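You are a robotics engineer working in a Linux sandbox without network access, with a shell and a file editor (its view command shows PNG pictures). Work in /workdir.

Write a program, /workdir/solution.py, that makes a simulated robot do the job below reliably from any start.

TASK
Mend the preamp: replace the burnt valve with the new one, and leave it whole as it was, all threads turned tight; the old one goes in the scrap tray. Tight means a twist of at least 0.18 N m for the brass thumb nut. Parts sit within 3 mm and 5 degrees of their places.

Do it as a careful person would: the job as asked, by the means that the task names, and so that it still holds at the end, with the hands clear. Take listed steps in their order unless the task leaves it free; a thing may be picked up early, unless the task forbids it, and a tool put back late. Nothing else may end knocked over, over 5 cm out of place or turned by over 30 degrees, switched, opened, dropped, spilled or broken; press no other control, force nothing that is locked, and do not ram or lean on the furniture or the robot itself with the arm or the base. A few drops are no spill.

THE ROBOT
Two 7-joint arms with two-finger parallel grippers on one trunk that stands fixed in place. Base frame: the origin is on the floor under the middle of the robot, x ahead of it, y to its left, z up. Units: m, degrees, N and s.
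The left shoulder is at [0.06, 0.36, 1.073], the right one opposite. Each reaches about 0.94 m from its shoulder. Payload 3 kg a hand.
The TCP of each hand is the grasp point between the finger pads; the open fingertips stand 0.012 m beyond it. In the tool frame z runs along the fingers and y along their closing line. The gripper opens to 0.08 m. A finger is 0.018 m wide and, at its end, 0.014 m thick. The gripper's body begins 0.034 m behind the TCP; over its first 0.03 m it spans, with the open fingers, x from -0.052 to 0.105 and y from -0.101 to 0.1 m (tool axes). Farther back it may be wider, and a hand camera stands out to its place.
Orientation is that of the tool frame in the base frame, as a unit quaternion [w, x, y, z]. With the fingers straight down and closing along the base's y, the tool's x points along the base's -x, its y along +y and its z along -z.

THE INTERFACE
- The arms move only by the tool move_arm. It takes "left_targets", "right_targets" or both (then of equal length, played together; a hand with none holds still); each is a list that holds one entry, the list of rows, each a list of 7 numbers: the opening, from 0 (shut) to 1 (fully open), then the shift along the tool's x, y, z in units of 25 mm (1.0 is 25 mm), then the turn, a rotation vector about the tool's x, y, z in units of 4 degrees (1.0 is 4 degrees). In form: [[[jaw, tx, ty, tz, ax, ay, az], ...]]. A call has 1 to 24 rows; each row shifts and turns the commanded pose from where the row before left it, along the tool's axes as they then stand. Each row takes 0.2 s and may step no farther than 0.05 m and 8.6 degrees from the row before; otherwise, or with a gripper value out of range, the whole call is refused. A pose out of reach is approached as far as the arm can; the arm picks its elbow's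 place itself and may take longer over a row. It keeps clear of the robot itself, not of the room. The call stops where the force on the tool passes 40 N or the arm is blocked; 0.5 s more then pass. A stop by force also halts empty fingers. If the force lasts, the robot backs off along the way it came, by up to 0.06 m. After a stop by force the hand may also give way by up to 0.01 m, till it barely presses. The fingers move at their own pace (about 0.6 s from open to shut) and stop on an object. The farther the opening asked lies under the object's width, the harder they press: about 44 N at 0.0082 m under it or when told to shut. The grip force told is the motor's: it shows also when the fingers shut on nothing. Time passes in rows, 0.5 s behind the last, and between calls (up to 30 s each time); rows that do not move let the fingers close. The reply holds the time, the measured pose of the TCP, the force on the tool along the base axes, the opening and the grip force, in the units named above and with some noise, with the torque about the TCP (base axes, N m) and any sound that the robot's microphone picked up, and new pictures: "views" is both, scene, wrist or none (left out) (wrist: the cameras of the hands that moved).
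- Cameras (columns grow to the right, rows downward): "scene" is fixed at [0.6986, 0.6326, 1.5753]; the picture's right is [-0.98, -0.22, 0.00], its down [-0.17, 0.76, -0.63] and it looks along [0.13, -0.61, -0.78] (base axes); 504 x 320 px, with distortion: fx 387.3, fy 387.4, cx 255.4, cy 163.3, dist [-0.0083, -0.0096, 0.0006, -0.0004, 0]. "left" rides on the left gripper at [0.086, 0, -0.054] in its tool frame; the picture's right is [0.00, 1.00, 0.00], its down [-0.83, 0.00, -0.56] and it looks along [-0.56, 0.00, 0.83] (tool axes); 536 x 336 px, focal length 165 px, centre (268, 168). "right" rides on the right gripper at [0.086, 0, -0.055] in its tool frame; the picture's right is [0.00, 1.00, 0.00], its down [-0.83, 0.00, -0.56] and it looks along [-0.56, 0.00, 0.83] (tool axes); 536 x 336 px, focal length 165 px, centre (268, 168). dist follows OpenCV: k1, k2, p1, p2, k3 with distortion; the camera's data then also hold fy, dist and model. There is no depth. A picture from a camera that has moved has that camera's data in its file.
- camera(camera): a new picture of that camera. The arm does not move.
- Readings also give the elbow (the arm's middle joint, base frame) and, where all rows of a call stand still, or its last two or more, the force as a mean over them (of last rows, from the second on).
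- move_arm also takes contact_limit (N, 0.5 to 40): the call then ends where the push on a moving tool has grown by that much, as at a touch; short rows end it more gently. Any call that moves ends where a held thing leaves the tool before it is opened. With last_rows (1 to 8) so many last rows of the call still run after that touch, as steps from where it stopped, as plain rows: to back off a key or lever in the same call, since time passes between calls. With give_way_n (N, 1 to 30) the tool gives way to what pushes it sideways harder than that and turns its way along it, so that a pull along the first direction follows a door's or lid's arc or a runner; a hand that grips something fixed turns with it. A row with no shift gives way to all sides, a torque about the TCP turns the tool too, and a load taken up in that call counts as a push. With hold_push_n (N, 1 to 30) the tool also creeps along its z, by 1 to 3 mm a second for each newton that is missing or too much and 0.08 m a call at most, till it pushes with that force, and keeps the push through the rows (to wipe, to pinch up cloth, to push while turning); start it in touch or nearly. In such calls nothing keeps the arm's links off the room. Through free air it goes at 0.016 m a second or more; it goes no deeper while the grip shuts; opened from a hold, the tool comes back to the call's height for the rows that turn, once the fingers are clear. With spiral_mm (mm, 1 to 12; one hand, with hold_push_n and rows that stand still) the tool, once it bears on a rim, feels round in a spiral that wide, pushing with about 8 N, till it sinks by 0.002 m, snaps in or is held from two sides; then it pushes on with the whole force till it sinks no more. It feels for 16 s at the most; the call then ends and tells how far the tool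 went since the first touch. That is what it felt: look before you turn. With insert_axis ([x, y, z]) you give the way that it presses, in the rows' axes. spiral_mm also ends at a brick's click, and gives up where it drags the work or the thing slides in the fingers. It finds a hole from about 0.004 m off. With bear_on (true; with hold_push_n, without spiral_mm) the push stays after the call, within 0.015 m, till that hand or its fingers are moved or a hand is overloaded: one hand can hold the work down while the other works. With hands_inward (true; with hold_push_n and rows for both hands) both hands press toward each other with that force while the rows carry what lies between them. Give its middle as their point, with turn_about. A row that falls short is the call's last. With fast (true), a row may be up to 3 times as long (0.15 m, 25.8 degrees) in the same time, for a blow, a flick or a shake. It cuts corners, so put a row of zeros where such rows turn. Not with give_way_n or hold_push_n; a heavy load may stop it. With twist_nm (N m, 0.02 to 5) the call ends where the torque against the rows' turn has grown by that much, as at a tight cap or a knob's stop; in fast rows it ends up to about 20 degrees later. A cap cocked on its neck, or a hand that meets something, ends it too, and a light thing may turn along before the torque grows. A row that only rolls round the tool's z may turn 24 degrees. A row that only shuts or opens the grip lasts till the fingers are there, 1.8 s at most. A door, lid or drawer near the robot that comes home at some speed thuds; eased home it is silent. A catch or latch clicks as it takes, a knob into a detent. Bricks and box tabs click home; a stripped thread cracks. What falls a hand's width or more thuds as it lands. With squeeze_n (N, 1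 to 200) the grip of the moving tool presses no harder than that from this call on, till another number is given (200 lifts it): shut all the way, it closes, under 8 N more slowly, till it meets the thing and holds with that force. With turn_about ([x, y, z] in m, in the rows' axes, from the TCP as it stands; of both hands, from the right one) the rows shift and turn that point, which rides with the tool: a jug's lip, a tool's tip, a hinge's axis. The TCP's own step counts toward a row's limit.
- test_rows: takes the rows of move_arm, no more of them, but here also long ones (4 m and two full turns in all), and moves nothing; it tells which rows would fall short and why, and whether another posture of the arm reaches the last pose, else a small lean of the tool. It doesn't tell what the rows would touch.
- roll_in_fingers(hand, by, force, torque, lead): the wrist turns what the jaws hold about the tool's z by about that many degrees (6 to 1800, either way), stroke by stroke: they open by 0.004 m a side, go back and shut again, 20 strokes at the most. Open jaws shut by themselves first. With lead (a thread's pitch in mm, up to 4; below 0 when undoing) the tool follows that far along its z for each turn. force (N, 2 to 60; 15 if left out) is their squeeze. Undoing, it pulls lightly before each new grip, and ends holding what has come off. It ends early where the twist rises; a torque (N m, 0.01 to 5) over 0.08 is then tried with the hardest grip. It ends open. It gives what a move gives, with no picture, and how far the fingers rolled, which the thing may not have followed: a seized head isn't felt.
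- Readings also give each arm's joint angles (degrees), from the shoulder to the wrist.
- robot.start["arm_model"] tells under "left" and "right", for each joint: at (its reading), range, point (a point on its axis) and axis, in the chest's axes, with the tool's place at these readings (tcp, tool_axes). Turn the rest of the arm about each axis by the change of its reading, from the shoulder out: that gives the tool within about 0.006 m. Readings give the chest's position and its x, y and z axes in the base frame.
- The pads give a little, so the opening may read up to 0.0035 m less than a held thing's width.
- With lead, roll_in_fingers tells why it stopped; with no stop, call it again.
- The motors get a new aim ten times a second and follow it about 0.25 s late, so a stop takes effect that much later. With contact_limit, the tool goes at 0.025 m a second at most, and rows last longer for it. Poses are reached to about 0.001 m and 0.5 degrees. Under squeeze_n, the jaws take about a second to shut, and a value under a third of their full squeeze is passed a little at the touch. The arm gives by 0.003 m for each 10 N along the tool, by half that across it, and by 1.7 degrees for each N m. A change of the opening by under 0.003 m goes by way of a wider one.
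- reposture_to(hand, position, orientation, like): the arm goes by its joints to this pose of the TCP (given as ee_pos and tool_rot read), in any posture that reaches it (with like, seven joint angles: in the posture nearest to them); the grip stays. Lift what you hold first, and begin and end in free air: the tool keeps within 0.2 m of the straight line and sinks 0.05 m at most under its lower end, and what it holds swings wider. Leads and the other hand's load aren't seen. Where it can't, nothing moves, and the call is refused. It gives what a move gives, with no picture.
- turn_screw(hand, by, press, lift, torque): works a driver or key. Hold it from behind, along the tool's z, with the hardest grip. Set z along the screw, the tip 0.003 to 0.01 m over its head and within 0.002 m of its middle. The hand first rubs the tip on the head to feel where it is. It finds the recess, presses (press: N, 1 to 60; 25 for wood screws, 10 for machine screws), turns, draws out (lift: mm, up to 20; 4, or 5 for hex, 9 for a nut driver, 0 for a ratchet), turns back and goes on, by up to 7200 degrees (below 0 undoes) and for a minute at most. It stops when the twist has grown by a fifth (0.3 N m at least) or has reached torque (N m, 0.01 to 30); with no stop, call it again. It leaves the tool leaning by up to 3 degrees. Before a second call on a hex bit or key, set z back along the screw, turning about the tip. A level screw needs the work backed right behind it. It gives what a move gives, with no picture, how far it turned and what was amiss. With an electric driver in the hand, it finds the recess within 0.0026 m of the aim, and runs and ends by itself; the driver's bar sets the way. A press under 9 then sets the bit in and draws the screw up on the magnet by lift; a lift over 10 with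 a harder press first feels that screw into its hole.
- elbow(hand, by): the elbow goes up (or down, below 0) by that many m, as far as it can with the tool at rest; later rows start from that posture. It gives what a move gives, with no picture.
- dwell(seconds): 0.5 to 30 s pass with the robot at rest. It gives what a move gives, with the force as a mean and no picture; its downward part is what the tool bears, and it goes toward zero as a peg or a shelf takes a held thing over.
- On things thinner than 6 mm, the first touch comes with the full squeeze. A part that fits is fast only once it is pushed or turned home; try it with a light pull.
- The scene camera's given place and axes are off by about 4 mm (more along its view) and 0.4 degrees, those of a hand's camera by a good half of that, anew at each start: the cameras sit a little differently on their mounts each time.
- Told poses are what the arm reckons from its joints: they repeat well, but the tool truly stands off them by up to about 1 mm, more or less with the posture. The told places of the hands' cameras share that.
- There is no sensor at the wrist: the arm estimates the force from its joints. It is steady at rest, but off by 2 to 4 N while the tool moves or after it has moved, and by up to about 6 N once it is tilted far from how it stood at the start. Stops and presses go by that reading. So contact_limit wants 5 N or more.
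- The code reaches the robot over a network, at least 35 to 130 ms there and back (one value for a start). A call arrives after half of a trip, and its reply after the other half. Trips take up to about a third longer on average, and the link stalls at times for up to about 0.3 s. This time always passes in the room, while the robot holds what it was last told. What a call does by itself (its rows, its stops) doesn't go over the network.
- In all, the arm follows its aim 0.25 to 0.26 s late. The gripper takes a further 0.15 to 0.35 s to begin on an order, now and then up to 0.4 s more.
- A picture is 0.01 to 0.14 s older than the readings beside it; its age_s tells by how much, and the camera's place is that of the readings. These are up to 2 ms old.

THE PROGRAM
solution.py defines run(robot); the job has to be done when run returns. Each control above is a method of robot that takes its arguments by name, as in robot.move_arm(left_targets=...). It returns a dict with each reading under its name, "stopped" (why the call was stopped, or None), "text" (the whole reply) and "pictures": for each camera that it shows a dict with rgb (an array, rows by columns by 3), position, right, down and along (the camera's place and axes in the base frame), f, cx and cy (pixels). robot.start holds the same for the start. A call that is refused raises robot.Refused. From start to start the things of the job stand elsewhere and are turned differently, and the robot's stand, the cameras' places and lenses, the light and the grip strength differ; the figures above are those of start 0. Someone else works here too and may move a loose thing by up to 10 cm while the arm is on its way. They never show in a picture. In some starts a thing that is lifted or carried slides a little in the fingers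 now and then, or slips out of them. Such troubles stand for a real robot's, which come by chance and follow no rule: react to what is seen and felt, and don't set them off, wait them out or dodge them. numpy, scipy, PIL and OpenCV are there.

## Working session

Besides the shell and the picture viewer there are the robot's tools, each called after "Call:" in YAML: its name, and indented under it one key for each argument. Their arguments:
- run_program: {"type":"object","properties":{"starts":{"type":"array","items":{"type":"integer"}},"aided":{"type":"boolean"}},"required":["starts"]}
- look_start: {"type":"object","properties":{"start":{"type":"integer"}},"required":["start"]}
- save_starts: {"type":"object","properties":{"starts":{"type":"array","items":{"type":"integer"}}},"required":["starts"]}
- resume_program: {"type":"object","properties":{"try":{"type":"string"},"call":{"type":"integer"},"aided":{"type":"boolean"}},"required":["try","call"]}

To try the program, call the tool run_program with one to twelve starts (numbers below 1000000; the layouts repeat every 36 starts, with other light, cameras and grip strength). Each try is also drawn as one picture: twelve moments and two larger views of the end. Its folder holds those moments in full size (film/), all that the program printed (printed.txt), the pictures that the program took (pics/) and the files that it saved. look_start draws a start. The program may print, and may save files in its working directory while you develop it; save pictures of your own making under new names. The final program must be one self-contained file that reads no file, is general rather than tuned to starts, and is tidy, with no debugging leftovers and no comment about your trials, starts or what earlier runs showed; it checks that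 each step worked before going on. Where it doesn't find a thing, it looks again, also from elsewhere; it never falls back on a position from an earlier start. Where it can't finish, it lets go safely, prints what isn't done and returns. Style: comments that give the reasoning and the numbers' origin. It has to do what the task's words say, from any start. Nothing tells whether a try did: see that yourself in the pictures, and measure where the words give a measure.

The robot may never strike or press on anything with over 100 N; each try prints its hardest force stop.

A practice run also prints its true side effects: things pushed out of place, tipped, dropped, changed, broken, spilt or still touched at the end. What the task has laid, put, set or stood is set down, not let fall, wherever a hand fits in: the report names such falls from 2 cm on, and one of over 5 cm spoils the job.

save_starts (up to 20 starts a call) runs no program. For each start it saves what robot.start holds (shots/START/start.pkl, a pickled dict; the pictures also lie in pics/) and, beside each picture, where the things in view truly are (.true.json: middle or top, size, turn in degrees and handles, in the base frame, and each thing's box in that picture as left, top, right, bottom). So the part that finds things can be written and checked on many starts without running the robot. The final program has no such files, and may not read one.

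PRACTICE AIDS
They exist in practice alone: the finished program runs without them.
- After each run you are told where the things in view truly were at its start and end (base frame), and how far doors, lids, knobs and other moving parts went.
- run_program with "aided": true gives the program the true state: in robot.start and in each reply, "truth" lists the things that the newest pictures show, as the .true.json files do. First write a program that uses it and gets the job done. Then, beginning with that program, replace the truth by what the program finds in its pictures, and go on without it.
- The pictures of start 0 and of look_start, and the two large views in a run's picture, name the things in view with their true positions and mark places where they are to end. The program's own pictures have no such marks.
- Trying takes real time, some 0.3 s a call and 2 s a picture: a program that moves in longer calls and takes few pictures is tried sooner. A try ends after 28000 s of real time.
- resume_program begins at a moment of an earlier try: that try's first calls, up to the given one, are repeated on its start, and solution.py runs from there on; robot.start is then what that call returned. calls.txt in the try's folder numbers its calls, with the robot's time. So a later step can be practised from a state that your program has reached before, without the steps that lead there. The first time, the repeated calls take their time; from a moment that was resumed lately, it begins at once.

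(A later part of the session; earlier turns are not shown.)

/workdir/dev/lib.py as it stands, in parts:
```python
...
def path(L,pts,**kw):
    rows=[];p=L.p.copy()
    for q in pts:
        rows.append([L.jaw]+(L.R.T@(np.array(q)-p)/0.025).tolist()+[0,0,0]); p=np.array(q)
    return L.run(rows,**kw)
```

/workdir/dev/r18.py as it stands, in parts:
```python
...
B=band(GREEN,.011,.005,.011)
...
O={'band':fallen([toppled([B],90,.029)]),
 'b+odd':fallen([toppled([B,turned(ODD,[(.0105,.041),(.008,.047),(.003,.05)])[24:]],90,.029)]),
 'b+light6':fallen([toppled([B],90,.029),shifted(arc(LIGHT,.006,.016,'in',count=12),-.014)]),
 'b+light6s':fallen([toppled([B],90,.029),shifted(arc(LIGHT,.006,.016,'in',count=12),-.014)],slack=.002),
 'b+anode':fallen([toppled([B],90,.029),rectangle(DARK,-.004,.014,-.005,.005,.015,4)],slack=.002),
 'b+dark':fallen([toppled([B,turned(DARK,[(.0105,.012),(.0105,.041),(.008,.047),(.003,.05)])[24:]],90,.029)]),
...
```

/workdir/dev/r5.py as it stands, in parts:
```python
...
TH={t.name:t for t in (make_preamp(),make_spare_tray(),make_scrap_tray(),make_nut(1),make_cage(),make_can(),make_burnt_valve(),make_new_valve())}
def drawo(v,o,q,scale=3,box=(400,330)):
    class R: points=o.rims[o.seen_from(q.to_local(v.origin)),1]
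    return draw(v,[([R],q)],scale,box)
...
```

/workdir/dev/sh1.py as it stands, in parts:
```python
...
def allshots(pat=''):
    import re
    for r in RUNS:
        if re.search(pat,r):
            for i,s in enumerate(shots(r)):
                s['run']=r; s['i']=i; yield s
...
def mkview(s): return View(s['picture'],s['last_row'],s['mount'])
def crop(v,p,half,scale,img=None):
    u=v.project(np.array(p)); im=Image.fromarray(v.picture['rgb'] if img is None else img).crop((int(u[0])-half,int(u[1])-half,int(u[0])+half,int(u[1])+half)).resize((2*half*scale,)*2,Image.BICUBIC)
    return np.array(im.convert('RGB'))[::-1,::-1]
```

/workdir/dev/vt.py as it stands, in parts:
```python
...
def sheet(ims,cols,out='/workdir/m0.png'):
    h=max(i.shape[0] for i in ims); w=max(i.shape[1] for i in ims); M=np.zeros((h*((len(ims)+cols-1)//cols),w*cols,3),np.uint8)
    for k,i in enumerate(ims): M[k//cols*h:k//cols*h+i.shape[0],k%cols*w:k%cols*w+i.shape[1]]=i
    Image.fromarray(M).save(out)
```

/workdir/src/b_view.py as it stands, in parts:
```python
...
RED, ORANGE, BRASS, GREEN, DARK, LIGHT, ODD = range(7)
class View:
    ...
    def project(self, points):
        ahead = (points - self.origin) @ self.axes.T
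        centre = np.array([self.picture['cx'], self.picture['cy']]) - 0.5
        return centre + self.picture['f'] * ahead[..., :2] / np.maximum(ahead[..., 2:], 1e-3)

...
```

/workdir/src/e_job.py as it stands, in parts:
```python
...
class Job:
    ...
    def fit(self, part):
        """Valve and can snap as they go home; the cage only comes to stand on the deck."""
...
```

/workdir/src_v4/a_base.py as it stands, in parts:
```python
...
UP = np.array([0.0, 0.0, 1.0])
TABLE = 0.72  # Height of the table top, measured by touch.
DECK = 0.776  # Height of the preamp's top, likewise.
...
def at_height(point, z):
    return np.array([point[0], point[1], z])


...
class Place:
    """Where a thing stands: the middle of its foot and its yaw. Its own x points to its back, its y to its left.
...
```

Call:
run_program:
  starts: [100,101,102,103,104,105,106,107,108,109,110,111]
  aided: true

```text
start 100: the program ran to its end; ended at 1057 s after 441 calls; force stops 0; side effects: none; picture: runs/041_start100/film.png
truly, at the start (base frame, m): preamp middle [0.788, 0.096, 0.777], turned -102.0 degrees; valve cage middle [0.759, 0.122, 0.811], turned -102.0 degrees; new valve middle [0.827, 0.322, 0.75], turned -116.0 degrees; valve shield can middle [0.759, 0.122, 0.807], turned -102.0 degrees; brass thumb nut middle [0.772, 0.187, 0.787], turned -102.0 degrees; brass thumb nut middle [0.745, 0.058, 0.787], turned -102.0 degrees; scrap tray top [0.799, -0.158, 0.724], turned -95.0 degrees; preamp level knob middle [0.691, 0.032, 0.747], turned to 83.0 degrees (shut 0.0, open 300.0); scrap tray middle [0.799, -0.158, 0.734], turned -95.0 degrees; preamp bass knob middle [0.7, 0.076, 0.747], turned to 65.0 degrees (shut 0.0, open 300.0); preamp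 gain knob middle [0.709, 0.12, 0.747], turned to 47.0 degrees (shut 0.0, open 300.0)
truly, at the end (base frame, m): preamp middle [0.79, 0.095, 0.777], turned -102.0 degrees; valve cage middle [0.762, 0.121, 0.811], turned -102.0 degrees; valve shield can middle [0.761, 0.122, 0.807], turned -102.0 degrees; brass thumb nut middle [0.775, 0.186, 0.787], turned -123.0 degrees; brass thumb nut middle [0.747, 0.057, 0.787], turned -108.0 degrees; burnt valve middle [0.801, -0.161, 0.749], turned -90.0 degrees; scrap tray top [0.799, -0.158, 0.724], turned -95.0 degrees; spare valve tray middle [0.827, 0.322, 0.729], turned -116.0 degrees; preamp gain knob middle [0.711, 0.119, 0.747], turned to 47.0 degrees (shut 0.0, open 300.0); preamp bass knob middle [0.702, 0.075, 0.747], turned to 65.0 degrees (shut 0.0, open 300.0)
truly, parts that move: preamp level knob turns from 0 (shut) to 300 (open) degrees: 83 at the start, 83 to 83 on the way, 83 at the end; preamp bass knob turns from 0 (shut) to 300 (open) degrees: 65 at the start, 65 to 65 on the way, 65 at the end; preamp gain knob turns from 0 (shut) to 300 (open) degrees: 47 at the start, 47 to 47 on the way, 47 at the end
Setback in "screw on the left nut": the brass thumb nut slipped out of the fingers.
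DROP brass thumb nut n 283 hand [0.6978 0.2454 0.7583] thumbnut[0.674,0.262,0.728]y-5.0t0
MOVED brass thumb nut [0.6976 0.245  0.72  ] -> [0.6756 0.2623 0.72  ] n287 wanted=True true [0.674 0.262 0.72 ]
The preamp is mended.
t 1056.9 calls 441 cpu [ 5. 15.]

start 101: the program ran to its end; ended at 1020 s after 430 calls; force stops 0; side effects: none; picture: runs/041_start101/film.png
truly, at the start (base frame, m): preamp middle [0.8, 0.09, 0.777], turned -105.0 degrees; valve cage middle [0.772, 0.118, 0.811], turned -105.0 degrees; new valve middle [0.799, 0.326, 0.75], turned -78.0 degrees; valve shield can middle [0.772, 0.118, 0.807], turned -105.0 degrees; brass thumb nut middle [0.789, 0.182, 0.787], turned -105.0 degrees; brass thumb nut middle [0.755, 0.054, 0.787], turned -105.0 degrees; scrap tray top [0.809, -0.154, 0.724], turned -99.0 degrees; spare valve tray middle [0.799, 0.326, 0.729], turned -78.0 degrees; preamp gain knob middle [0.722, 0.119, 0.747], turned to 47.0 degrees (shut 0.0, open 300.0); preamp level knob middle [0.699, 0.032, 0.747], turned to 83.0 degrees (shut 0.0, open 300.0)
truly, at the end (base frame, m): preamp middle [0.799, 0.091, 0.777], turned -105.0 degrees; valve cage middle [0.772, 0.119, 0.811], turned -105.0 degrees; valve shield can middle [0.771, 0.119, 0.807], turned -105.0 degrees; brass thumb nut middle [0.788, 0.183, 0.787], turned -101.0 degrees; brass thumb nut middle [0.754, 0.055, 0.787], turned -101.0 degrees; burnt valve middle [0.809, -0.154, 0.749], turned -75.0 degrees; scrap tray top [0.809, -0.154, 0.724], turned -99.0 degrees; spare valve tray middle [0.799, 0.326, 0.729], turned -78.0 degrees; preamp gain knob middle [0.721, 0.12, 0.747], turned to 47.0 degrees (shut 0.0, open 300.0);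 preamp bass knob middle [0.709, 0.076, 0.747], turned to 65.0 degrees (shut 0.0, open 300.0)
truly, parts that move: preamp gain knob turns from 0 (shut) to 300 (open) degrees: 47 at the start, 47 to 47 on the way, 47 at the end; preamp level knob turns from 0 (shut) to 300 (open) degrees: 83 at the start, 83 to 83 on the way, 83 at the end; preamp bass knob turns from 0 (shut) to 300 (open) degrees: 65 at the start, 65 to 65 on the way, 65 at the end
The preamp is mended.
t 1020.3 calls 430 cpu [7. 8.]

start 102: the program ran to its end; ended at 1014 s after 431 calls; force stops 0; side effects: none; picture: runs/041_start102/film.png
truly, at the start (base frame, m): preamp middle [0.799, 0.099, 0.777], turned -86.0 degrees; valve cage middle [0.763, 0.116, 0.811], turned -86.0 degrees; new valve middle [0.792, 0.325, 0.75], turned -105.0 degrees; valve shield can middle [0.763, 0.116, 0.807], turned -86.0 degrees; brass thumb nut middle [0.758, 0.182, 0.787], turned -86.0 degrees; brass thumb nut middle [0.769, 0.05, 0.787], turned -86.0 degrees; scrap tray top [0.797, -0.176, 0.724], turned -91.0 degrees; preamp level knob middle [0.723, 0.01, 0.747], turned to 83.0 degrees (shut 0.0, open 300.0); scrap tray middle [0.797, -0.176, 0.734], turned -91.0 degrees; preamp bass knob middle [0.72, 0.055, 0.747], turned to 65.0 degrees (shut 0.0, open 300.0)
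truly, at the end (base frame, m): preamp middle [0.8, 0.099, 0.777], turned -86.0 degrees; valve cage middle [0.765, 0.117, 0.811], turned -86.0 degrees; valve shield can middle [0.765, 0.117, 0.807], turned -86.0 degrees; brass thumb nut middle [0.76, 0.183, 0.787], turned -82.0 degrees; brass thumb nut middle [0.769, 0.051, 0.787], turned -88.0 degrees; burnt valve middle [0.799, -0.177, 0.749], turned -91.0 degrees; scrap tray top [0.797, -0.176, 0.724], turned -91.0 degrees; spare valve tray middle [0.792, 0.326, 0.729], turned -105.0 degrees; preamp gain knob middle [0.717, 0.101, 0.747], turned to 47.0 degrees (shut 0.0, open 300.0)
truly, parts that move: preamp level knob turns from 0 (shut) to 300 (open) degrees: 83 at the start, 83 to 83 on the way, 83 at the end; preamp bass knob turns from 0 (shut) to 300 (open) degrees: 65 at the start, 65 to 65 on the way, 65 at the end; preamp gain knob turns from 0 (shut) to 300 (open) degrees: 47 at the start, 47 to 47 on the way, 47 at the end
The preamp is mended.
t 1014.2 calls 431 cpu [7. 9.]

start 103: the program ran to its end; ended at 1066 s after 446 calls; force stops 0; side effects: none; picture: runs/041_start103/film.png
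truly, at the start (base frame, m): preamp middle [0.785, 0.089, 0.777], turned -93.0 degrees; valve cage middle [0.753, 0.111, 0.811], turned -93.0 degrees; new valve middle [0.799, 0.333, 0.75], turned -92.0 degrees; valve shield can middle [0.753, 0.111, 0.807], turned -93.0 degrees; brass thumb nut middle [0.756, 0.177, 0.787], turned -93.0 degrees; brass thumb nut middle [0.749, 0.045, 0.787], turned -93.0 degrees; scrap tray top [0.797, -0.148, 0.724], turned -75.0 degrees; scrap tray middle [0.797, -0.148, 0.734], turned -75.0 degrees; preamp level knob middle [0.699, 0.012, 0.747], turned to 83.0 degrees (shut 0.0, open 300.0); preamp bass knob middle [0.701, 0.056, 0.747], turned to 65.0 degrees (shut 0.0, open 300.0); preamp gain knob middle [0.704, 0.101, 0.747], turned to 47.0 degrees (shut 0.0, open 300.0)
truly, at the end (base frame, m): preamp middle [0.785, 0.089, 0.777], turned -93.0 degrees; valve cage middle [0.752, 0.111, 0.811], turned -93.0 degrees; valve shield can middle [0.752, 0.111, 0.807], turned -93.0 degrees; brass thumb nut middle [0.755, 0.176, 0.787], turned -101.0 degrees; brass thumb nut middle [0.748, 0.045, 0.787], turned -89.0 degrees; burnt valve middle [0.798, -0.148, 0.749], turned -90.0 degrees; scrap tray top [0.797, -0.148, 0.724], turned -75.0 degrees; spare valve tray middle [0.799, 0.333, 0.729], turned -92.0 degrees; preamp gain knob middle [0.703, 0.101, 0.747], turned to 47.0 degrees (shut 0.0, open 300.0)
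truly, parts that move: preamp level knob turns from 0 (shut) to 300 (open) degrees: 83 at the start, 83 to 83 on the way, 83 at the end; preamp bass knob turns from 0 (shut) to 300 (open) degrees: 65 at the start, 65 to 65 on the way, 65 at the end; preamp gain knob turns from 0 (shut) to 300 (open) degrees: 47 at the start, 47 to 47 on the way, 47 at the end
The preamp is mended.
t 1065.5 calls 446 cpu [ 7. 10.]

start 104: the program ran to its end; ended at 1046 s after 425 calls; force stops 0; side effects: none; picture: runs/041_start104/film.png
truly, at the start (base frame, m): preamp middle [0.802, 0.102, 0.777], turned -110.0 degrees; valve cage middle [0.777, 0.132, 0.811], turned -110.0 degrees; new valve middle [0.807, 0.325, 0.75], turned -97.0 degrees; valve shield can middle [0.777, 0.132, 0.807], turned -110.0 degrees; brass thumb nut middle [0.8, 0.194, 0.787], turned -110.0 degrees; brass thumb nut middle [0.754, 0.07, 0.787], turned -110.0 degrees; scrap tray top [0.814, -0.17, 0.724], turned -102.0 degrees; preamp gain knob middle [0.727, 0.137, 0.747], turned to 47.0 degrees (shut 0.0, open 300.0); preamp bass knob middle [0.712, 0.095, 0.747], turned to 65.0 degrees (shut 0.0, open 300.0); preamp level knob middle [0.696, 0.053, 0.747], turned to 83.0 degrees (shut 0.0, open 300.0); scrap tray middle [0.814, -0.17, 0.734], turned -102.0 degrees; spare valve tray middle [0.807, 0.325, 0.729], turned -97.0 degrees
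truly, at the end (base frame, m): preamp middle [0.804, 0.101, 0.777], turned -111.0 degrees; valve cage middle [0.78, 0.131, 0.811], turned -111.0 degrees; valve shield can middle [0.779, 0.132, 0.807], turned -111.0 degrees; brass thumb nut middle [0.803, 0.194, 0.787], turned -105.0 degrees; brass thumb nut middle [0.756, 0.071, 0.787], turned -122.0 degrees; burnt valve middle [0.815, -0.172, 0.749], turned -90.0 degrees; scrap tray top [0.814, -0.17, 0.724], turned -102.0 degrees; spare valve tray middle [0.807, 0.325, 0.729], turned -97.0 degrees; preamp gain knob middle [0.73, 0.138, 0.747], turned to 47.0 degrees (shut 0.0, open 300.0); preamp bass knob middle [0.714, 0.096, 0.747], turned to 65.0 degrees (shut 0.0, open 300.0)
truly, parts that move: preamp gain knob turns from 0 (shut) to 300 (open) degrees: 47 at the start, 47 to 47 on the way, 47 at the end; preamp bass knob turns from 0 (shut) to 300 (open) degrees: 65 at the start, 65 to 65 on the way, 65 at the end; preamp level knob turns from 0 (shut) to 300 (open) degrees: 83 at the start, 83 to 83 on the way, 83 at the end
MOVED valve shield can [0.6701 0.4    0.72  ] -> [0.6267 0.366  0.72  ] n224 wanted=True true [0.624 0.365 0.72 ]
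The preamp is mended.
t 1046.0 calls 425 cpu [ 6. 10.]

start 105: the program ran to its end; ended at 1285 s after 538 calls; force stops 0; side effects: none; picture: runs/041_start105/film.png
truly, at the start (base frame, m): preamp middle [0.783, 0.085, 0.777], turned -74.0 degrees; valve cage middle [0.745, 0.095, 0.811], turned -74.0 degrees; new valve middle [0.808, 0.322, 0.75], turned -81.0 degrees; valve shield can middle [0.745, 0.095, 0.807], turned -74.0 degrees; brass thumb nut middle [0.727, 0.159, 0.787], turned -74.0 degrees; brass thumb nut middle [0.763, 0.032, 0.787], turned -74.0 degrees; scrap tray top [0.803, -0.146, 0.724], turned -102.0 degrees; preamp gain knob middle [0.702, 0.07, 0.747], turned to 47.0 degrees (shut 0.0, open 300.0); preamp level knob middle [0.726, -0.016, 0.747], turned to 83.0 degrees (shut 0.0, open 300.0); preamp bass knob middle [0.714, 0.027, 0.747], turned to 65.0 degrees (shut 0.0, open 300.0); scrap tray middle [0.803, -0.146, 0.734], turned -102.0 degrees; spare valve tray middle [0.808, 0.322, 0.729], turned -81.0 degrees
truly, at the end (base frame, m): preamp middle [0.784, 0.083, 0.777], turned -74.0 degrees; valve cage middle [0.745, 0.092, 0.811], turned -74.0 degrees; valve shield can middle [0.745, 0.093, 0.807], turned -74.0 degrees; brass thumb nut middle [0.727, 0.156, 0.787], turned -64.0 degrees; brass thumb nut middle [0.764, 0.029, 0.787], turned -63.0 degrees; burnt valve middle [0.804, -0.144, 0.749], turned -91.0 degrees; scrap tray top [0.803, -0.146, 0.724], turned -102.0 degrees; spare valve tray middle [0.808, 0.322, 0.729], turned -81.0 degrees
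truly, parts that move: preamp gain knob turns from 0 (shut) to 300 (open) degrees: 47 at the start, 47 to 47 on the way, 47 at the end; preamp level knob turns from 0 (shut) to 300 (open) degrees: 83 at the start, 83 to 83 on the way, 83 at the end; preamp bass knob turns from 0 (shut) to 300 (open) degrees: 65 at the start, 65 to 65 on the way, 65 at the end
The preamp is mended.
t 1284.5 calls 538 cpu [14. 22.]

start 106: the program ran to its end; ended at 1098 s after 465 calls; force stops 0; side effects: none; picture: runs/041_start106/film.png
truly, at the start (base frame, m): preamp middle [0.785, 0.101, 0.777], turned -94.0 degrees; valve cage middle [0.752, 0.123, 0.811], turned -94.0 degrees; new valve middle [0.821, 0.34, 0.75], turned -104.0 degrees; valve shield can middle [0.752, 0.123, 0.807], turned -94.0 degrees; brass thumb nut middle [0.757, 0.189, 0.787], turned -94.0 degrees; brass thumb nut middle [0.748, 0.058, 0.787], turned -94.0 degrees; scrap tray top [0.825, -0.123, 0.724], turned -100.0 degrees; preamp level knob middle [0.697, 0.025, 0.747], turned to 83.0 degrees (shut 0.0, open 300.0); scrap tray middle [0.825, -0.123, 0.734], turned -100.0 degrees; preamp bass knob middle [0.7, 0.07, 0.747], turned to 65.0 degrees (shut 0.0, open 300.0); spare valve tray middle [0.821, 0.34, 0.729], turned -104.0 degrees; preamp gain knob middle [0.703, 0.114, 0.747], turned to 47.0 degrees (shut 0.0, open 300.0)
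truly, at the end (base frame, m): preamp middle [0.788, 0.1, 0.777], turned -94.0 degrees; valve cage middle [0.756, 0.123, 0.811], turned -94.0 degrees; valve shield can middle [0.755, 0.123, 0.807], turned -92.0 degrees; brass thumb nut middle [0.76, 0.189, 0.787], turned -98.0 degrees; brass thumb nut middle [0.75, 0.057, 0.787], turned -84.0 degrees; burnt valve middle [0.825, -0.123, 0.749], turned -60.0 degrees; scrap tray top [0.825, -0.123, 0.724], turned -100.0 degrees; spare valve tray middle [0.821, 0.34, 0.729], turned -104.0 degrees; preamp gain knob middle [0.706, 0.114, 0.747], turned to 47.0 degrees (shut 0.0, open 300.0); preamp bass knob middle [0.703, 0.069, 0.747], turned to 65.0 degrees (shut 0.0, open 300.0)
truly, parts that move: preamp level knob turns from 0 (shut) to 300 (open) degrees: 83 at the start, 83 to 83 on the way, 83 at the end; preamp bass knob turns from 0 (shut) to 300 (open) degrees: 65 at the start, 65 to 65 on the way, 65 at the end; preamp gain knob turns from 0 (shut) to 300 (open) degrees: 47 at the start, 47 to 47 on the way, 47 at the end
MOVED scrap tray [ 0.8551 -0.1152  0.72  ] -> [ 0.8237 -0.1236  0.72  ] n207 wanted=True true [ 0.825 -0.123  0.72 ]
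MOVED valve shield can [0.6698 0.3998 0.72  ] -> [0.7439 0.3991 0.72  ] n260 wanted=True true [0.742 0.399 0.72 ]
The preamp is mended.
t 1098.0 calls 465 cpu [ 9. 12.]

start 107: the program ran to its end; ended at 1066 s after 426 calls; force stops 0; side effects: none; picture: runs/041_start107/film.png
truly, at the start (base frame, m): preamp middle [0.797, 0.088, 0.777], turned -105.0 degrees; valve cage middle [0.769, 0.116, 0.811], turned -105.0 degrees; new valve middle [0.826, 0.347, 0.75], turned -62.0 degrees; valve shield can middle [0.769, 0.116, 0.807], turned -105.0 degrees; brass thumb nut middle [0.786, 0.18, 0.787], turned -105.0 degrees; brass thumb nut middle [0.753, 0.052, 0.787], turned -105.0 degrees; scrap tray top [0.827, -0.153, 0.724], turned -95.0 degrees; preamp gain knob middle [0.72, 0.116, 0.747], turned to 47.0 degrees (shut 0.0, open 300.0); preamp level knob middle [0.697, 0.029, 0.747], turned to 83.0 degrees (shut 0.0, open 300.0); preamp bass knob middle [0.708, 0.072, 0.747], turned to 65.0 degrees (shut 0.0, open 300.0)
truly, at the end (base frame, m): preamp middle [0.798, 0.088, 0.777], turned -105.0 degrees; valve cage middle [0.77, 0.116, 0.811], turned -105.0 degrees; valve shield can middle [0.77, 0.116, 0.807], turned -105.0 degrees; brass thumb nut middle [0.787, 0.18, 0.787], turned -96.0 degrees; brass thumb nut middle [0.753, 0.052, 0.787], turned -95.0 degrees; burnt valve middle [0.826, -0.152, 0.749], turned -120.0 degrees; scrap tray top [0.827, -0.153, 0.724], turned -95.0 degrees; spare valve tray middle [0.826, 0.347, 0.729], turned -62.0 degrees; preamp gain knob middle [0.72, 0.116, 0.747], turned to 47.0 degrees (shut 0.0, open 300.0); preamp bass knob middle [0.709, 0.073, 0.747], turned to 65.0 degrees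 (shut 0.0, open 300.0)
truly, parts that move: preamp gain knob turns from 0 (shut) to 300 (open) degrees: 47 at the start, 47 to 47 on the way, 47 at the end; preamp level knob turns from 0 (shut) to 300 (open) degrees: 83 at the start, 83 to 83 on the way, 83 at the end; preamp bass knob turns from 0 (shut) to 300 (open) degrees: 65 at the start, 65 to 65 on the way, 65 at the end
The preamp is mended.
t 1065.8 calls 426 cpu [6. 9.]

start 108: the program ran to its end; ended at 767 s after 418 calls; force stops 0; side effects: none; picture: runs/041_start108/film.png
truly, at the start (base frame, m): preamp middle [0.81, 0.107, 0.777], turned -98.0 degrees; valve cage middle [0.78, 0.131, 0.811], turned -98.0 degrees; new valve middle [0.815, 0.333, 0.75], turned -100.0 degrees; valve shield can middle [0.78, 0.131, 0.807], turned -98.0 degrees; brass thumb nut middle [0.789, 0.197, 0.787], turned -98.0 degrees; brass thumb nut middle [0.77, 0.066, 0.787], turned -98.0 degrees; scrap tray top [0.801, -0.172, 0.724], turned -99.0 degrees; scrap tray middle [0.801, -0.172, 0.734], turned -99.0 degrees
truly, at the end (base frame, m): preamp middle [0.811, 0.107, 0.777], turned -98.0 degrees; valve cage middle [0.619, 0.151, 0.755], turned -90.0 degrees; new valve middle [0.815, 0.333, 0.75], turned -100.0 degrees; valve shield can middle [0.67, 0.4, 0.749], turned -90.0 degrees; brass thumb nut middle [0.62, 0.3, 0.728], turned 23.0 degrees; brass thumb nut middle [0.619, 0.0, 0.728], turned -157.0 degrees; burnt valve middle [0.623, -0.101, 0.745], turned -91.0 degrees; scrap tray top [0.801, -0.172, 0.724], turned -99.0 degrees; spare valve tray middle [0.815, 0.333, 0.729], turned -100.0 degrees; preamp gain knob middle [0.73, 0.126, 0.747], turned to 47.0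 degrees (shut 0.0, open 300.0); preamp bass knob middle [0.724, 0.082, 0.747], turned to 65.0 degrees (shut 0.0, open 300.0)
truly, parts that move: preamp gain knob turns from 0 (shut) to 300 (open) degrees: 47 at the start, 47 to 47 on the way, 47 at the end; preamp bass knob turns from 0 (shut) to 300 (open) degrees: 65 at the start, 65 to 65 on the way, 65 at the end; preamp level knob turns from 0 (shut) to 300 (open) degrees: 83 at the start, 83 to 83 on the way, 83 at the end
 true [ 0.801 -0.172  0.72 ]
MOVED scrap tray [ 0.8241 -0.1864  0.72  ] -> [ 0.7809 -0.1579  0.72  ] n343 wanted=True true [ 0.801 -0.172  0.72 ]
MOVED scrap tray [ 0.7809 -0.1579  0.72  ] -> [ 0.8244 -0.1866  0.72  ] n345 wanted=True true [ 0.801 -0.172  0.72 ]
MOVED scrap tray [ 0.8244 -0.1866  0.72  ] -> [ 0.7812 -0.1576  0.72  ] n347 wanted=True true [ 0.801 -0.172  0.72 ]
MOVED scrap tray [ 0.7812 -0.1576  0.72  ] -> [ 0.8237 -0.1865  0.72  ] n349 wanted=True true [ 0.801 -0.172  0.72 ]
MOVED scrap tray [ 0.8237 -0.1865  0.72  ] -> [ 0.7813 -0.1572  0.72  ] n351 wanted=True true [ 0.801 -0.172  0.72 ]
MOVED scrap tray [ 0.7813 -0.1572  0.72  ] -> [ 0.824  -0.1865  0.72  ] n353 wanted=True true [ 0.801 -0.172  0.72 ]
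MOVED scrap tray [ 0.824  -0.1865  0.72  ] -> [ 0.7814 -0.1576  0.72  ] n355 wanted=True true [ 0.801 -0.172  0.72 ]
MOVED scrap tray [ 0.7814 -0.1576  0.72  ] -> [ 0.8236 -0.1864  0.72  ] n357 wanted=True true [ 0.801 -0.172  0.72 ]
Setback in "put the burnt valve in the scrap tray": the scrap tray does not keep its place.
MOVED scrap tray [ 0.8236 -0.1864  0.72  ] -> [ 0.7817 -0.1568  0.72  ] n388 wanted=True true [ 0.801 -0.172  0.72 ]
MOVED scrap tray [ 0.7817 -0.1568  0.72  ] -> [ 0.8242 -0.1862  0.72  ] n390 wanted=True true [ 0.801 -0.172  0.72 ]
MOVED scrap tray [ 0.8242 -0.1862  0.72  ] -> [ 0.7809 -0.1574  0.72  ] n392 wanted=True true [ 0.801 -0.172  0.72 ]
MOVED scrap tray [ 0.7809 -0.1574  0.72  ] -> [ 0.8238 -0.1861  0.72  ] n394 wanted=True true [ 0.801 -0.172  0.72 ]
MOVED scrap tray [ 0.8238 -0.1861  0.72  ] -> [ 0.7814 -0.1569  0.72  ] n396 wanted=True true [ 0.801 -0.172  0.72 ]
MOVED scrap tray [ 0.7814 -0.1569  0.72  ] -> [ 0.824  -0.1866  0.72  ] n398 wanted=True true [ 0.801 -0.172  0.72 ]
MOVED scrap tray [ 0.824  -0.1866  0.72  ] -> [ 0.7815 -0.1573  0.72  ] n400 wanted=True true [ 0.801 -0.172  0.72 ]
MOVED scrap tray [ 0.7815 -0.1573  0.72  ] -> [ 0.824  -0.1862  0.72  ] n402 wanted=True true [ 0.801 -0.172  0.72 ]
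MOVED scrap tray [ 0.824  -0.1862  0.72  ] -> [ 0.7813 -0.1574  0.72  ] n404 wanted=True true [ 0.801 -0.172  0.72 ]
MOVED scrap tray [ 0.7813 -0.1574  0.72  ] -> [ 0.8238 -0.1862  0.72  ] n406 wanted=True true [ 0.801 -0.172  0.72 ]
Setback in "put the burnt valve in the scrap tray": the scrap tray does not keep its place.
Not done: put the burnt valve in the scrap tray; fit the new valve; fit the shield can; fit the cage; screw on the left nut; screw on the right nut.
t 766.7 calls 418 cpu [ 7. 46.]

start 109: the program ran to its end; ended at 633 s after 131 calls; force stops 0; side effects: none; picture: runs/041_start109/film.png
truly, at the start (base frame, m): preamp middle [0.78, 0.112, 0.777], turned -82.0 degrees; valve cage middle [0.744, 0.127, 0.811], turned -82.0 degrees; new valve middle [0.797, 0.348, 0.75], turned -102.0 degrees; valve shield can middle [0.744, 0.127, 0.807], turned -82.0 degrees; brass thumb nut middle [0.735, 0.192, 0.787], turned -82.0 degrees; brass thumb nut middle [0.753, 0.061, 0.787], turned -82.0 degrees; scrap tray top [0.795, -0.172, 0.724], turned -110.0 degrees; scrap tray middle [0.795, -0.172, 0.734], turned -110.0 degrees; preamp level knob middle [0.71, 0.019, 0.747], turned to 83.0 degrees (shut 0.0, open 300.0); preamp bass knob middle [0.704, 0.063, 0.747], turned to 65.0 degrees (shut 0.0, open 300.0); preamp gain knob middle [0.698, 0.108, 0.747], turned to 47.0 degrees (shut 0.0, open 300.0)
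truly, at the end (base frame, m): preamp middle [0.78, 0.112, 0.777], turned -82.0 degrees; valve cage middle [0.744, 0.128, 0.811], turned -83.0 degrees; new valve middle [0.797, 0.348, 0.75], turned -102.0 degrees; valve shield can middle [0.743, 0.127, 0.807], turned -82.0 degrees; brass thumb nut middle [0.62, 0.301, 0.728], turned 23.0 degrees; brass thumb nut middle [0.785, 0.066, 0.784], turned -92.0 degrees; scrap tray top [0.795, -0.172, 0.724], turned -110.0 degrees; spare valve tray middle [0.797, 0.348, 0.729], turned -102.0 degrees; preamp gain knob middle [0.697, 0.108, 0.747], turned to 47.0 degrees (shut 0.0, open 300.0)
truly, parts that move: preamp level knob turns from 0 (shut) to 300 (open) degrees: 83 at the start, 83 to 83 on the way, 83 at the end; preamp bass knob turns from 0 (shut) to 300 (open) degrees: 65 at the start, 65 to 65 on the way, 65 at the end; preamp gain knob turns from 0 (shut) to 300 (open) degrees: 47 at the start, 47 to 47 on the way, 47 at the end
Setback in "take off the right nut": the brass thumb nut slipped out of the fingers.
DROP brass thumb nut n 84 hand [0.7526 0.0613 0.8303] thumbnut[0.62,0.301,0.728]y23.0t0 thumbnut[0.785,0.066,0.784]y-92.0t180
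MOVED brass thumb nut [0.7525 0.0615 0.785 ] -> [0.782  0.0638 0.776 ] n88 wanted=True true [0.785 0.066 0.72 ]
Setback in "take off the right nut": there is no room for the hand.
Setback in "take off the right nut": there is no room for the hand.
Setback in "take off the right nut": there is no room for the hand.
Setback in "take off the right nut": there is no room for the hand.
Not done: take off the right nut; take off the cage; take off the shield can; pull the burnt valve; put the burnt valve in the scrap tray; fit the new valve; fit the shield can; fit the cage; screw on the left nut; screw on the right nut.
t 633.2 calls 131 cpu [  2. 255.]

start 110: the program ran to its end; ended at 1030 s after 425 calls; force stops 0; side effects: none; picture: runs/041_start110/film.png
truly, at the start (base frame, m): preamp middle [0.811, 0.093, 0.777], turned -83.0 degrees; valve cage middle [0.775, 0.109, 0.811], turned -83.0 degrees; new valve middle [0.818, 0.356, 0.75], turned -108.0 degrees; valve shield can middle [0.775, 0.109, 0.807], turned -83.0 degrees; brass thumb nut middle [0.767, 0.174, 0.787], turned -83.0 degrees; brass thumb nut middle [0.783, 0.043, 0.787], turned -83.0 degrees; scrap tray top [0.79, -0.16, 0.724], turned -89.0 degrees; preamp level knob middle [0.74, 0.001, 0.747], turned to 83.0 degrees (shut 0.0, open 300.0); scrap tray middle [0.79, -0.16, 0.734], turned -89.0 degrees; preamp bass knob middle [0.734, 0.046, 0.747], turned to 65.0 degrees (shut 0.0, open 300.0); preamp gain knob middle [0.728, 0.09, 0.747], turned to 47.0 degrees (shut 0.0, open 300.0)
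truly, at the end (base frame, m): preamp middle [0.812, 0.093, 0.777], turned -83.0 degrees; valve cage middle [0.776, 0.107, 0.811], turned -83.0 degrees; valve shield can middle [0.776, 0.108, 0.807], turned -83.0 degrees; brass thumb nut middle [0.768, 0.174, 0.787], turned -75.0 degrees; brass thumb nut middle [0.784, 0.043, 0.787], turned -85.0 degrees; burnt valve middle [0.79, -0.16, 0.749], turned -90.0 degrees; scrap tray top [0.791, -0.16, 0.724], turned -89.0 degrees; spare valve tray middle [0.818, 0.356, 0.729], turned -108.0 degrees; preamp gain knob middle [0.73, 0.09, 0.747], turned to 47.0 degrees (shut 0.0, open 300.0)
truly, parts that move: preamp level knob turns from 0 (shut) to 300 (open) degrees: 83 at the start, 83 to 83 on the way, 83 at the end; preamp bass knob turns from 0 (shut) to 300 (open) degrees: 65 at the start, 65 to 65 on the way, 65 at the end; preamp gain knob turns from 0 (shut) to 300 (open) degrees: 47 at the start, 47 to 47 on the way, 47 at the end
The preamp is mended.
t 1030.0 calls 425 cpu [ 6. 10.]

start 111: the program ran to its end; ended at 1058 s after 429 calls; force stops 0; side effects: none; picture: runs/041_start111/film.png
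truly, at the start (base frame, m): preamp middle [0.791, 0.095, 0.777], turned -111.0 degrees; valve cage middle [0.767, 0.126, 0.811], turned -111.0 degrees; new valve middle [0.805, 0.347, 0.75], turned -104.0 degrees; valve shield can middle [0.767, 0.126, 0.807], turned -111.0 degrees; brass thumb nut middle [0.79, 0.188, 0.787], turned -111.0 degrees; brass thumb nut middle [0.743, 0.065, 0.787], turned -111.0 degrees; scrap tray top [0.822, -0.145, 0.724], turned -91.0 degrees; scrap tray middle [0.822, -0.145, 0.734], turned -91.0 degrees; preamp gain knob middle [0.717, 0.132, 0.747], turned to 47.0 degrees (shut 0.0, open 300.0); preamp level knob middle [0.685, 0.048, 0.747], turned to 83.0 degrees (shut 0.0, open 300.0); preamp bass knob middle [0.701, 0.09, 0.747], turned to 65.0 degrees (shut 0.0, open 300.0)
truly, at the end (base frame, m): preamp middle [0.793, 0.095, 0.777], turned -111.0 degrees; valve cage middle [0.768, 0.125, 0.811], turned -112.0 degrees; valve shield can middle [0.768, 0.126, 0.807], turned -112.0 degrees; brass thumb nut middle [0.792, 0.187, 0.787], turned -106.0 degrees; brass thumb nut middle [0.744, 0.064, 0.787], turned -123.0 degrees; burnt valve middle [0.824, -0.144, 0.749], turned -105.0 degrees; scrap tray top [0.822, -0.145, 0.724], turned -91.0 degrees; spare valve tray middle [0.805, 0.347, 0.729], turned -104.0 degrees; preamp gain knob middle [0.719, 0.131, 0.747], turned to 47.0 degrees (shut 0.0, open 300.0); preamp bass knob middle [0.702, 0.089, 0.747], turned to 65.0 degrees (shut 0.0, open 300.0)
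truly, parts that move: preamp gain knob turns from 0 (shut) to 300 (open) degrees: 47 at the start, 47 to 47 on the way, 47 at the end; preamp level knob turns from 0 (shut) to 300 (open) degrees: 83 at the start, 83 to 83 on the way, 83 at the end; preamp bass knob turns from 0 (shut) to 300 (open) degrees: 65 at the start, 65 to 65 on the way, 65 at the end
The preamp is mended.
t 1057.4 calls 429 cpu [ 6. 10.]
```

```bash
cd /workdir && python dev/sum.py 041 s | cut -c1-520; cat > dev/r20.py <<'E'
import sys; sys.path.insert(0,'/workdir/dev')
from r5 import *
name='scrap tray'; o=TH[name].outlines[0]; A=[]
for pat,k in (('041_start108',4),('041_start106',3)):
  S=[s for s in allshots(pat) if s['name']==name][:k]
  for s in S:
    v=mkview(s); t=[t for t in s['truth'] if t['name']==name][0]; c=at_height(t.get('centre',t.get('top')),TABLE); p=Place(c,t['yaw']+90)
    sc,q=o.fit(v,p); print(s['n'],s['side'],s['tcp'],sc,(q.point-c)*1000)
    A.append(drawo(v,o,q,2,(320,300)))
sheet(A,4)
E
python dev/r20.py
```

```text
041_start100
   pre:.82(0.9,-3.2) tra:.54(1.7,-3.7) tra:.92(-0.8,-2.1) pre:.69(-0.3,-4.8) pre:.96(0.5,-0.8) pre:.96(0.8,-0.8) pre:.96(0.1,-0.2) pre:.94(0.3,-0.2) pre:.94(0.4,-0.5) val:.0(0.4,-3.6) tra:.95(2.,-2.4) tra:.78(1.4,-0.9) pre:.67(1.6,0.5) can:.94(1.2,-0.6) pre:.97(0.5,-0.5) cag:.91(1.6,-0.5) pre:.75(0.2,-0.3) pre:.97(0.1,-0.5) nut:.96(2.,-0.5) nut:.0(1.6,0.3) nut:.0(1.6,0.3) pre:.95(-0.1,-0.6) nut:.98(1.8,0.1) stu:.88(-0.7,-1.6) pre:.96(0.3,-0.3) pre:.96(0.7,-0.8) nut:.0(2.3,-0.1) stu:.91(-0.7,-1.3) pre:.95(0.7,-0.8)
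041_start101
   pre:.78(-0.8,0.6) tra:.53(3.5,4.5) tra:.75(-3.6,1.3) pre:.94(-0.5,0.4) pre:.91(-1.,0.3) pre:.94(-1.2,0.3) pre:.93(-0.2,1.) pre:.93(-0.2,0.5) pre:.93(-0.5,0.5) val:.95(-1.7,0.4) tra:.98(-0.9,0.3) tra:.75(0.3,0.3) pre:.9(-0.3,0.8) pre:.88(-0.6,0.8) can:.98(-0.1,1.1) pre:.91(-0.6,0.7) cag:.93(0.2,1.2) pre:.75(-0.7,0.9) pre:.95(-0.8,1.) nut:.96(0.5,1.4) stu:.78(-1.,0.1) pre:.93(-0.7,0.8) pre:.9(-0.8,0.2) nut:.0(0.5,1.) stu:.84(-2.,0.5) pre:.92(-0.6,0.2)
041_start102
   pre:.83(0.8,1.9) tra:.68(0.6,4.9) tra:.95(1.4,1.4) pre:.96(0.6,1.7) pre:.95(0.1,0.1) pre:.95(0.,0.5) pre:.96(-0.2,0.2) pre:.99(-0.2,0.2) pre:.96(-0.3,0.2) val:.98(-0.4,-1.9) tra:.95(1.3,-1.2) tra:.82(0.1,0.7) pre:.96(-0.3,0.3) can:.98(0.5,0.9) pre:.97(-0.2,0.3) cag:.84(0.7,0.2) pre:.73(-0.3,0.5) pre:.97(-0.2,0.6) nut:.98(1.6,0.6) stu:.0(-1.1,-0.7) pre:.96(-0.1,0.7) pre:.95(-0.6,0.4) nut:.0(1.4,0.7) stu:.78(-2.,1.) pre:.96(0.6,0.5)
041_start103
   pre:.56(-3.5,-0.3) tra:.53(-4.2,0.3) tra:.68(-4.6,1.8) pre:.69(-2.8,-1.6) pre:.97(-0.3,0.5) pre:.97(-1.,0.6) pre:.97(-0.6,0.5) pre:.92(-0.8,0.6) pre:.92(-0.7,0.1) val:.0(-3.6,-1.2) tra:.92(-2.1,-0.5) tra:.79(-0.4,-0.2) pre:.88(-0.9,0.1) can:.98(0.2,0.7) pre:.97(-1.,0.3) cag:.89(0.2,0.7) pre:.73(-1.1,0.5) pre:.99(-0.9,0.4) nut:.98(-0.,0.3) stu:.81(-1.2,-0.4) pre:.97(-1.2,0.2) pre:.97(-0.4,0.3) nut:.0(1.1,-0.) stu:.75(-1.9,0.5) pre:.99(-0.6,0.3)
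041_start104
   pre:.87(0.5,-3.8) tra:.62(1.2,-1.4) tra:.0(-0.3,-6.8) pre:.91(-1.,-2.3) pre:.95(-0.5,-1.) pre:.95(-0.,-1.3) pre:.96(-0.7,-0.3) pre:.97(-1.2,-0.6) pre:.93(-0.8,-0.8) val:.0(1.8,-2.2) tra:.92(2.9,-2.2) tra:.75(-0.,-1.1) pre:.96(-0.7,-0.8) can:.88(2.7,1.) can:.62(0.6,0.1) can:.94(0.4,-1.2) pre:.97(-1.,-0.5) cag:.91(0.6,-0.2) pre:.75(-0.6,-0.4) pre:.96(-0.8,-0.5) nut:.0(1.2,-0.1) stu:.84(-1.7,-0.7) pre:.96(-0.8,-0.6) pre:.95(-0.6,-1.1) nut:.0(1.3,-0.8) stu:.78(-1.4,-0.9) pre:.96(-0.4,-0.7)
041_start105
   pre:.56(0.6,-0.6) tra:.62(-1.1,-1.1) tra:NONE tra:NONE tra:NONE tra:NONE tra:NONE tra:NONE tra:NONE tra:NONE tra:NONE tra:NONE tra:NONE tra:NONE tra:NONE tra:NONE tra:NONE tra:NONE tra:NONE tra:NONE tra:.81(-0.8,-1.) pre:.69(1.,-2.7) pre:.97(1.,-0.9) pre:.97(1.1,-1.3) pre:.96(0.9,-1.5) pre:.89(0.5,-1.8) pre:.85(0.6,-1.7) val:.95(-1.4,1.5) tra:.95(-0.1,2.3) tra:.81(0.5,-1.5) pre:.83(0.3,-1.6) can:.98(1.3,-0.6) pre:.99(0.6,-2.1) cag:.95(1.7,-0.3) pre:.74(0.5,-1.7) pre:.97(0.4,-2.) nut:.93(0.9,-0.7) stu:.0(-0.1,-2.
041_start106
   pre:.58(-0.5,-1.3) tra:.56(0.3,-0.8) tra:NONE tra:NONE tra:NONE tra:.75(30.1,7.8) pre:.69(0.1,-2.8) pre:.96(0.5,0.4) pre:.94(0.5,0.5) pre:.92(1.2,0.2) pre:.83(1.2,0.) pre:.85(1.1,0.) val:.0(-2.2,1.3) tra:.89(-1.3,-0.6) tra:.98(-1.1,-0.5) tra:.74(0.9,0.1) pre:.85(1.1,0.) can:NONE can:NONE can:.0(1.9,0.1) can:.98(1.8,0.1) pre:.92(0.8,-0.5) cag:.89(1.8,0.4) pre:.74(1.1,0.1) pre:.92(0.9,-0.) nut:.0(2.6,1.) stu:.88(0.4,-1.1) pre:.94(0.9,0.1) pre:.92(0.8,0.6) nut:.0(3.1,0.5) stu:.91(-1.4,0.6) pre:.94(1.,0.9)
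041_start107
   pre:.81(1.1,-3.3) tra:.58(1.5,-3.5) tra:.98(1.1,-3.9) pre:.69(-0.7,-4.2) pre:.95(0.2,-0.2) pre:.96(0.4,-0.2) pre:.95(-0.7,-0.4) pre:.93(-0.2,-0.) pre:.94(-0.2,-0.9) val:.95(-3.,2.1) tra:.9(-3.6,3.2) tra:.9(-3.6,3.6) tra:.81(0.9,1.3) pre:.94(-0.6,-0.) can:.98(0.8,0.7) pre:.97(-0.9,-0.3) cag:.89(1.7,0.6) pre:.74(-0.6,-0.4) pre:.96(-0.3,0.) nut:.0(1.3,0.8) stu:.84(-1.2,-0.2) pre:.95(-0.4,-0.2) pre:.94(0.2,0.3) nut:.0(1.8,0.6) stu:.94(-0.9,1.) pre:.96(-0.,0.2)
041_start108
   pre:.85(4.,-0.6) tra:.56(3.6,0.6) tra:.95(2.6,-2.4) pre:.95(2.4,-0.6) pre:.95(0.5,0.1) pre:.95(0.1,0.3) pre:.95(-0.2,0.4) pre:.96(-0.5,0.6) pre:.97(-0.7,0.6) val:.81(-3.5,0.2) tra:NONE tra:.0(-3.,0.4) tra:.72(23.4,8.5) tra:.81(-19.2,16.) tra:.5(22.5,-14.6) tra:.81(-19.7,14.5) tra:.5(23.,-14.3) tra:.81(-19.1,14.9) tra:.5(22.9,-14.1) tra:.81(-20.1,14.9) tra:.5(22.9,-14.) val:.86(-4.3,0.9) val:.93(-3.9,0.9) tra:.81(-19.4,14.7) tra:.5(22.7,-14.) tra:.81(-19.4,14.8) tra:.5(23.1,-14.4) tra:.81(-19.6,14.5) tra:.5(23.3,
041_start109
   pre:.84(-0.4,-2.2) tra:.57(1.1,1.1) tra:.0(-1.2,-5.2) pre:.95(-1.6,-1.9) pre:.97(-0.3,-0.4) pre:.97(-0.6,-0.3) nut:.8(-3.,-2.2) nut:.67(-3.2,-0.9) nut:NONE nut:.74(-4.4,-2.2) nut:.67(-2.9,-2.3) nut:.67(-2.9,-1.7) nut:.73(-2.7,-0.9) nut:.65(-3.,-1.6) nut:.63(-2.6,-1.5) nut:.76(-3.2,-1.5) nut:.76(-3.3,-1.6) nut:.61(-2.7,-1.6) nut:.65(-2.8,-1.4) nut:.76(-2.9,-1.5) nut:.76(-2.8,-1.4) nut:.67(-2.8,-1.) nut:.63(-2.6,-1.2) nut:.73(-2.6,-0.7) nut:.65(-3.,-1.5) nut:.74(-3.,-1.6)
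041_start110
   pre:.71(4.2,-1.5) tra:.6(5.5,-1.) tra:.85(2.8,0.8) pre:.68(3.2,-3.8) pre:.95(-0.,-0.6) pre:.96(0.2,-0.5) pre:.96(-0.1,-1.1) pre:.78(-0.1,-1.2) pre:.94(-0.3,-1.9) val:.0(-2.,0.7) tra:.92(-0.5,0.8) tra:.78(0.9,-1.4) pre:.94(-0.9,-0.8) can:.98(1.9,-0.2) pre:.99(-0.2,-1.7) cag:.93(1.3,-0.6) pre:.73(-0.3,-1.8) pre:.97(-0.4,-1.2) nut:.98(1.9,1.5) stu:.0(-1.2,-1.4) pre:.96(0.7,-1.) pre:.96(-0.3,-0.8) nut:.0(1.3,-0.3) stu:.72(-1.8,-2.4) pre:.96(-0.1,-0.6)
041_start111
   pre:.7(2.7,2.7) tra:.51(2.1,0.9) tra:.75(0.6,3.9) pre:.64(4.3,4.6) pre:.96(-0.,-0.2) pre:.97(0.3,-0.3) pre:.96(0.7,-0.4) pre:.96(-0.3,-1.3) pre:.94(-0.2,-1.2) pre:.94(-0.4,-1.4) val:.98(-0.7,1.5) tra:.0(1.7,2.) tra:.82(0.3,-0.7) pre:.94(-0.3,-1.3) can:.0(0.6,-0.9) pre:.96(-0.5,-1.5) cag:.96(1.1,-1.) pre:.76(-0.2,-1.3) pre:.97(-0.3,-1.) nut:.96(1.4,-0.6) stu:.84(-1.1,-1.7) pre:.95(-0.5,-1.2) pre:.96(0.4,-0.8) nut:.0(1.3,-1.3) stu:.94(-0.9,-1.2) pre:.97(0.4,-0.9)
3 left [0.6801 0.1308 0.9991] 0.95 [ 2.5694 -2.2904  0.    ]
188 right [ 0.8032 -0.1744  0.805 ] 0.575 [-7.3857  3.8371  0.    ]
191 right [ 0.8493 -0.2252  0.9105] 1.0 [-2.9844  0.348   0.    ]
194 right [ 0.7971 -0.1716  0.8054] 0.6 [-1.1577  3.4654  0.    ]
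3 left [0.6795 0.1303 0.9999] 0.65 [-2.5054  4.3731  0.    ]
6 left [0.73   0.1503 0.9111] 0.5641025641025641 [-2.706   7.0266  0.    ]
8 left [0.6092 0.1508 0.9096] 0.0 [0. 0. 0.]
```

View /workdir/m0.png

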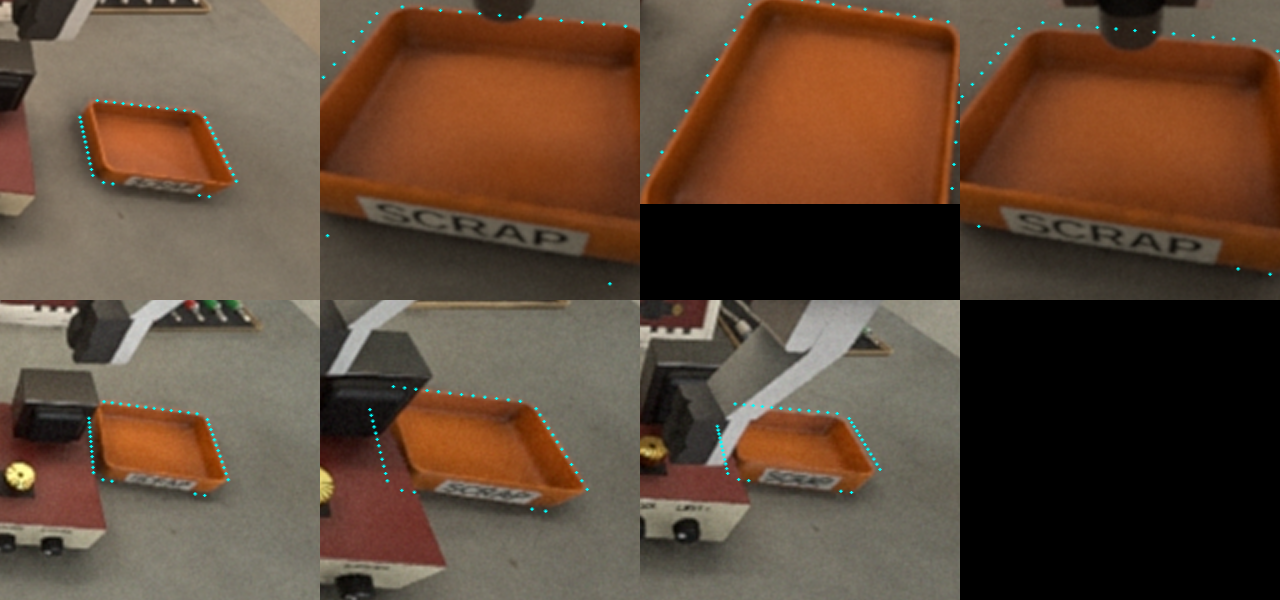

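```bash
cd /workdir && grep "SEE brass" runs/041_start109/log.txt | cut -c1-140 | head -12; cat > dev/r21.py <<'E'
import sys; sys.path.insert(0,'/workdir/dev')
from r5 import *
name='brass thumb nut'; O=TH[name].outlines; A=[]; B=[]
S=[s for s in allshots('041_start109') if s['name']==name][:4]
for s in S:
    v=mkview(s); t=[t for t in s['truth'] if t['name']==name and t['tilt']>100][0]; c=at_height(t['centre'],DECK); p=Place(c,0)
    sc,q=O[3].fit(v,p); print(s['n'],s['tcp'],sc,(q.point-c)*1000, O[0].fit(v,p)[0])
    A.append(drawo(v,O[3],q,4,(300,300)))
    u=v.project(c+.008*UP); m=(np.clip(v.maps[BRASS],0,1)*255).astype(np.uint8)
    B.append(np.array(Image.fromarray(m).crop((int(u[0])-37,int(u[1])-37,int(u[0])+38,int(u[1])+38)).resize((300,300)).convert('RGB'))[::-1,::-1])
sheet(A+B,4)
print([t for t in S[0]['truth'] if 'scrap' in t['name']])
E
python dev/r21.py
```

```text
  88 SEE brass thumb nut (array([0.782 , 0.0638, 0.776 ]), 324.8, 50, 0.8) err[-3.  -2.2] dy-0.2 cpu11.5
  90 SEE brass thumb nut (array([0.7818, 0.0651, 0.776 ]), 326.3, 90, 0.67) err[-3.2 -0.9] dy-0.5 cpu12.1
  92 SEE brass thumb nut None  cpu12.4
  95 SEE brass thumb nut (array([0.7806, 0.0638, 0.776 ]), -9.6, 50, 0.74) err[-4.4 -2.2] dy0.1 cpu15.9
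  98 SEE brass thumb nut (array([0.7821, 0.0637, 0.776 ]), 35.9, 50, 0.67) err[-2.9 -2.3] dy-0.5 cpu12.2
  100 SEE brass thumb nut (array([0.7821, 0.0643, 0.776 ]), 342.3, 50, 0.67) err[-2.9 -1.7] dy0.4 cpu11.4
  102 SEE brass thumb nut (array([0.7823, 0.0651, 0.776 ]), 92.0, 90, 0.73) err[-2.7 -0.9] dy-0.3 cpu11.9
  104 SEE brass thumb nut (array([0.782 , 0.0644, 0.776 ]), 330.3, 50, 0.65) err[-3.  -1.6] dy0.3 cpu12.2
  106 SEE brass thumb nut (array([0.7824, 0.0645, 0.776 ]), 329.9, 50, 0.63) err[-2.6 -1.5] dy-0.4 cpu12.8
  108 SEE brass thumb nut (array([0.7818, 0.0645, 0.776 ]), 333.9, 90, 0.76) err[-3.2 -1.5] dy-0.0 cpu11.8
  110 SEE brass thumb nut (array([0.7817, 0.0644, 0.776 ]), 335.3, 50, 0.76) err[-3.3 -1.6] dy0.4 cpu12.1
  112 SEE brass thumb nut (array([0.7823, 0.0644, 0.776 ]), 332.6, 50, 0.61) err[-2.7 -1.6] dy0.4 cpu12.2
88 [0.7523 0.0612 0.8763] 0.6956521739130435 [ 2.619  -1.6916  0.    ] 0.5652173913043478
90 [0.7813 0.0635 0.8763] 0.6739130434782609 [ 1.2059 -1.1053  0.    ] 0.6086956521739131
92 [0.7815 0.0651 0.8763] 0.6304347826086957 [ 1.6456 -1.3891  0.    ] 0.5434782608695652
95 [0.7301 0.0252 0.91  ] 0.717391304347826 [ 1.139  -0.4349  0.    ] 0.6304347826086957
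[{'name': 'scrap tray', 'top': [0.795, -0.172, 0.724], 'size': [0.124, 0.094], 'yaw': -110.0}, {'name': 'scrap tray', 'centre': [0.795, -0.172, 0.734], 'size': [0.13, 0.1, 0.028], 'yaw': -110.0, 'tilt': 0, 'foot_top_z': [0.72, 0.748]}]
```

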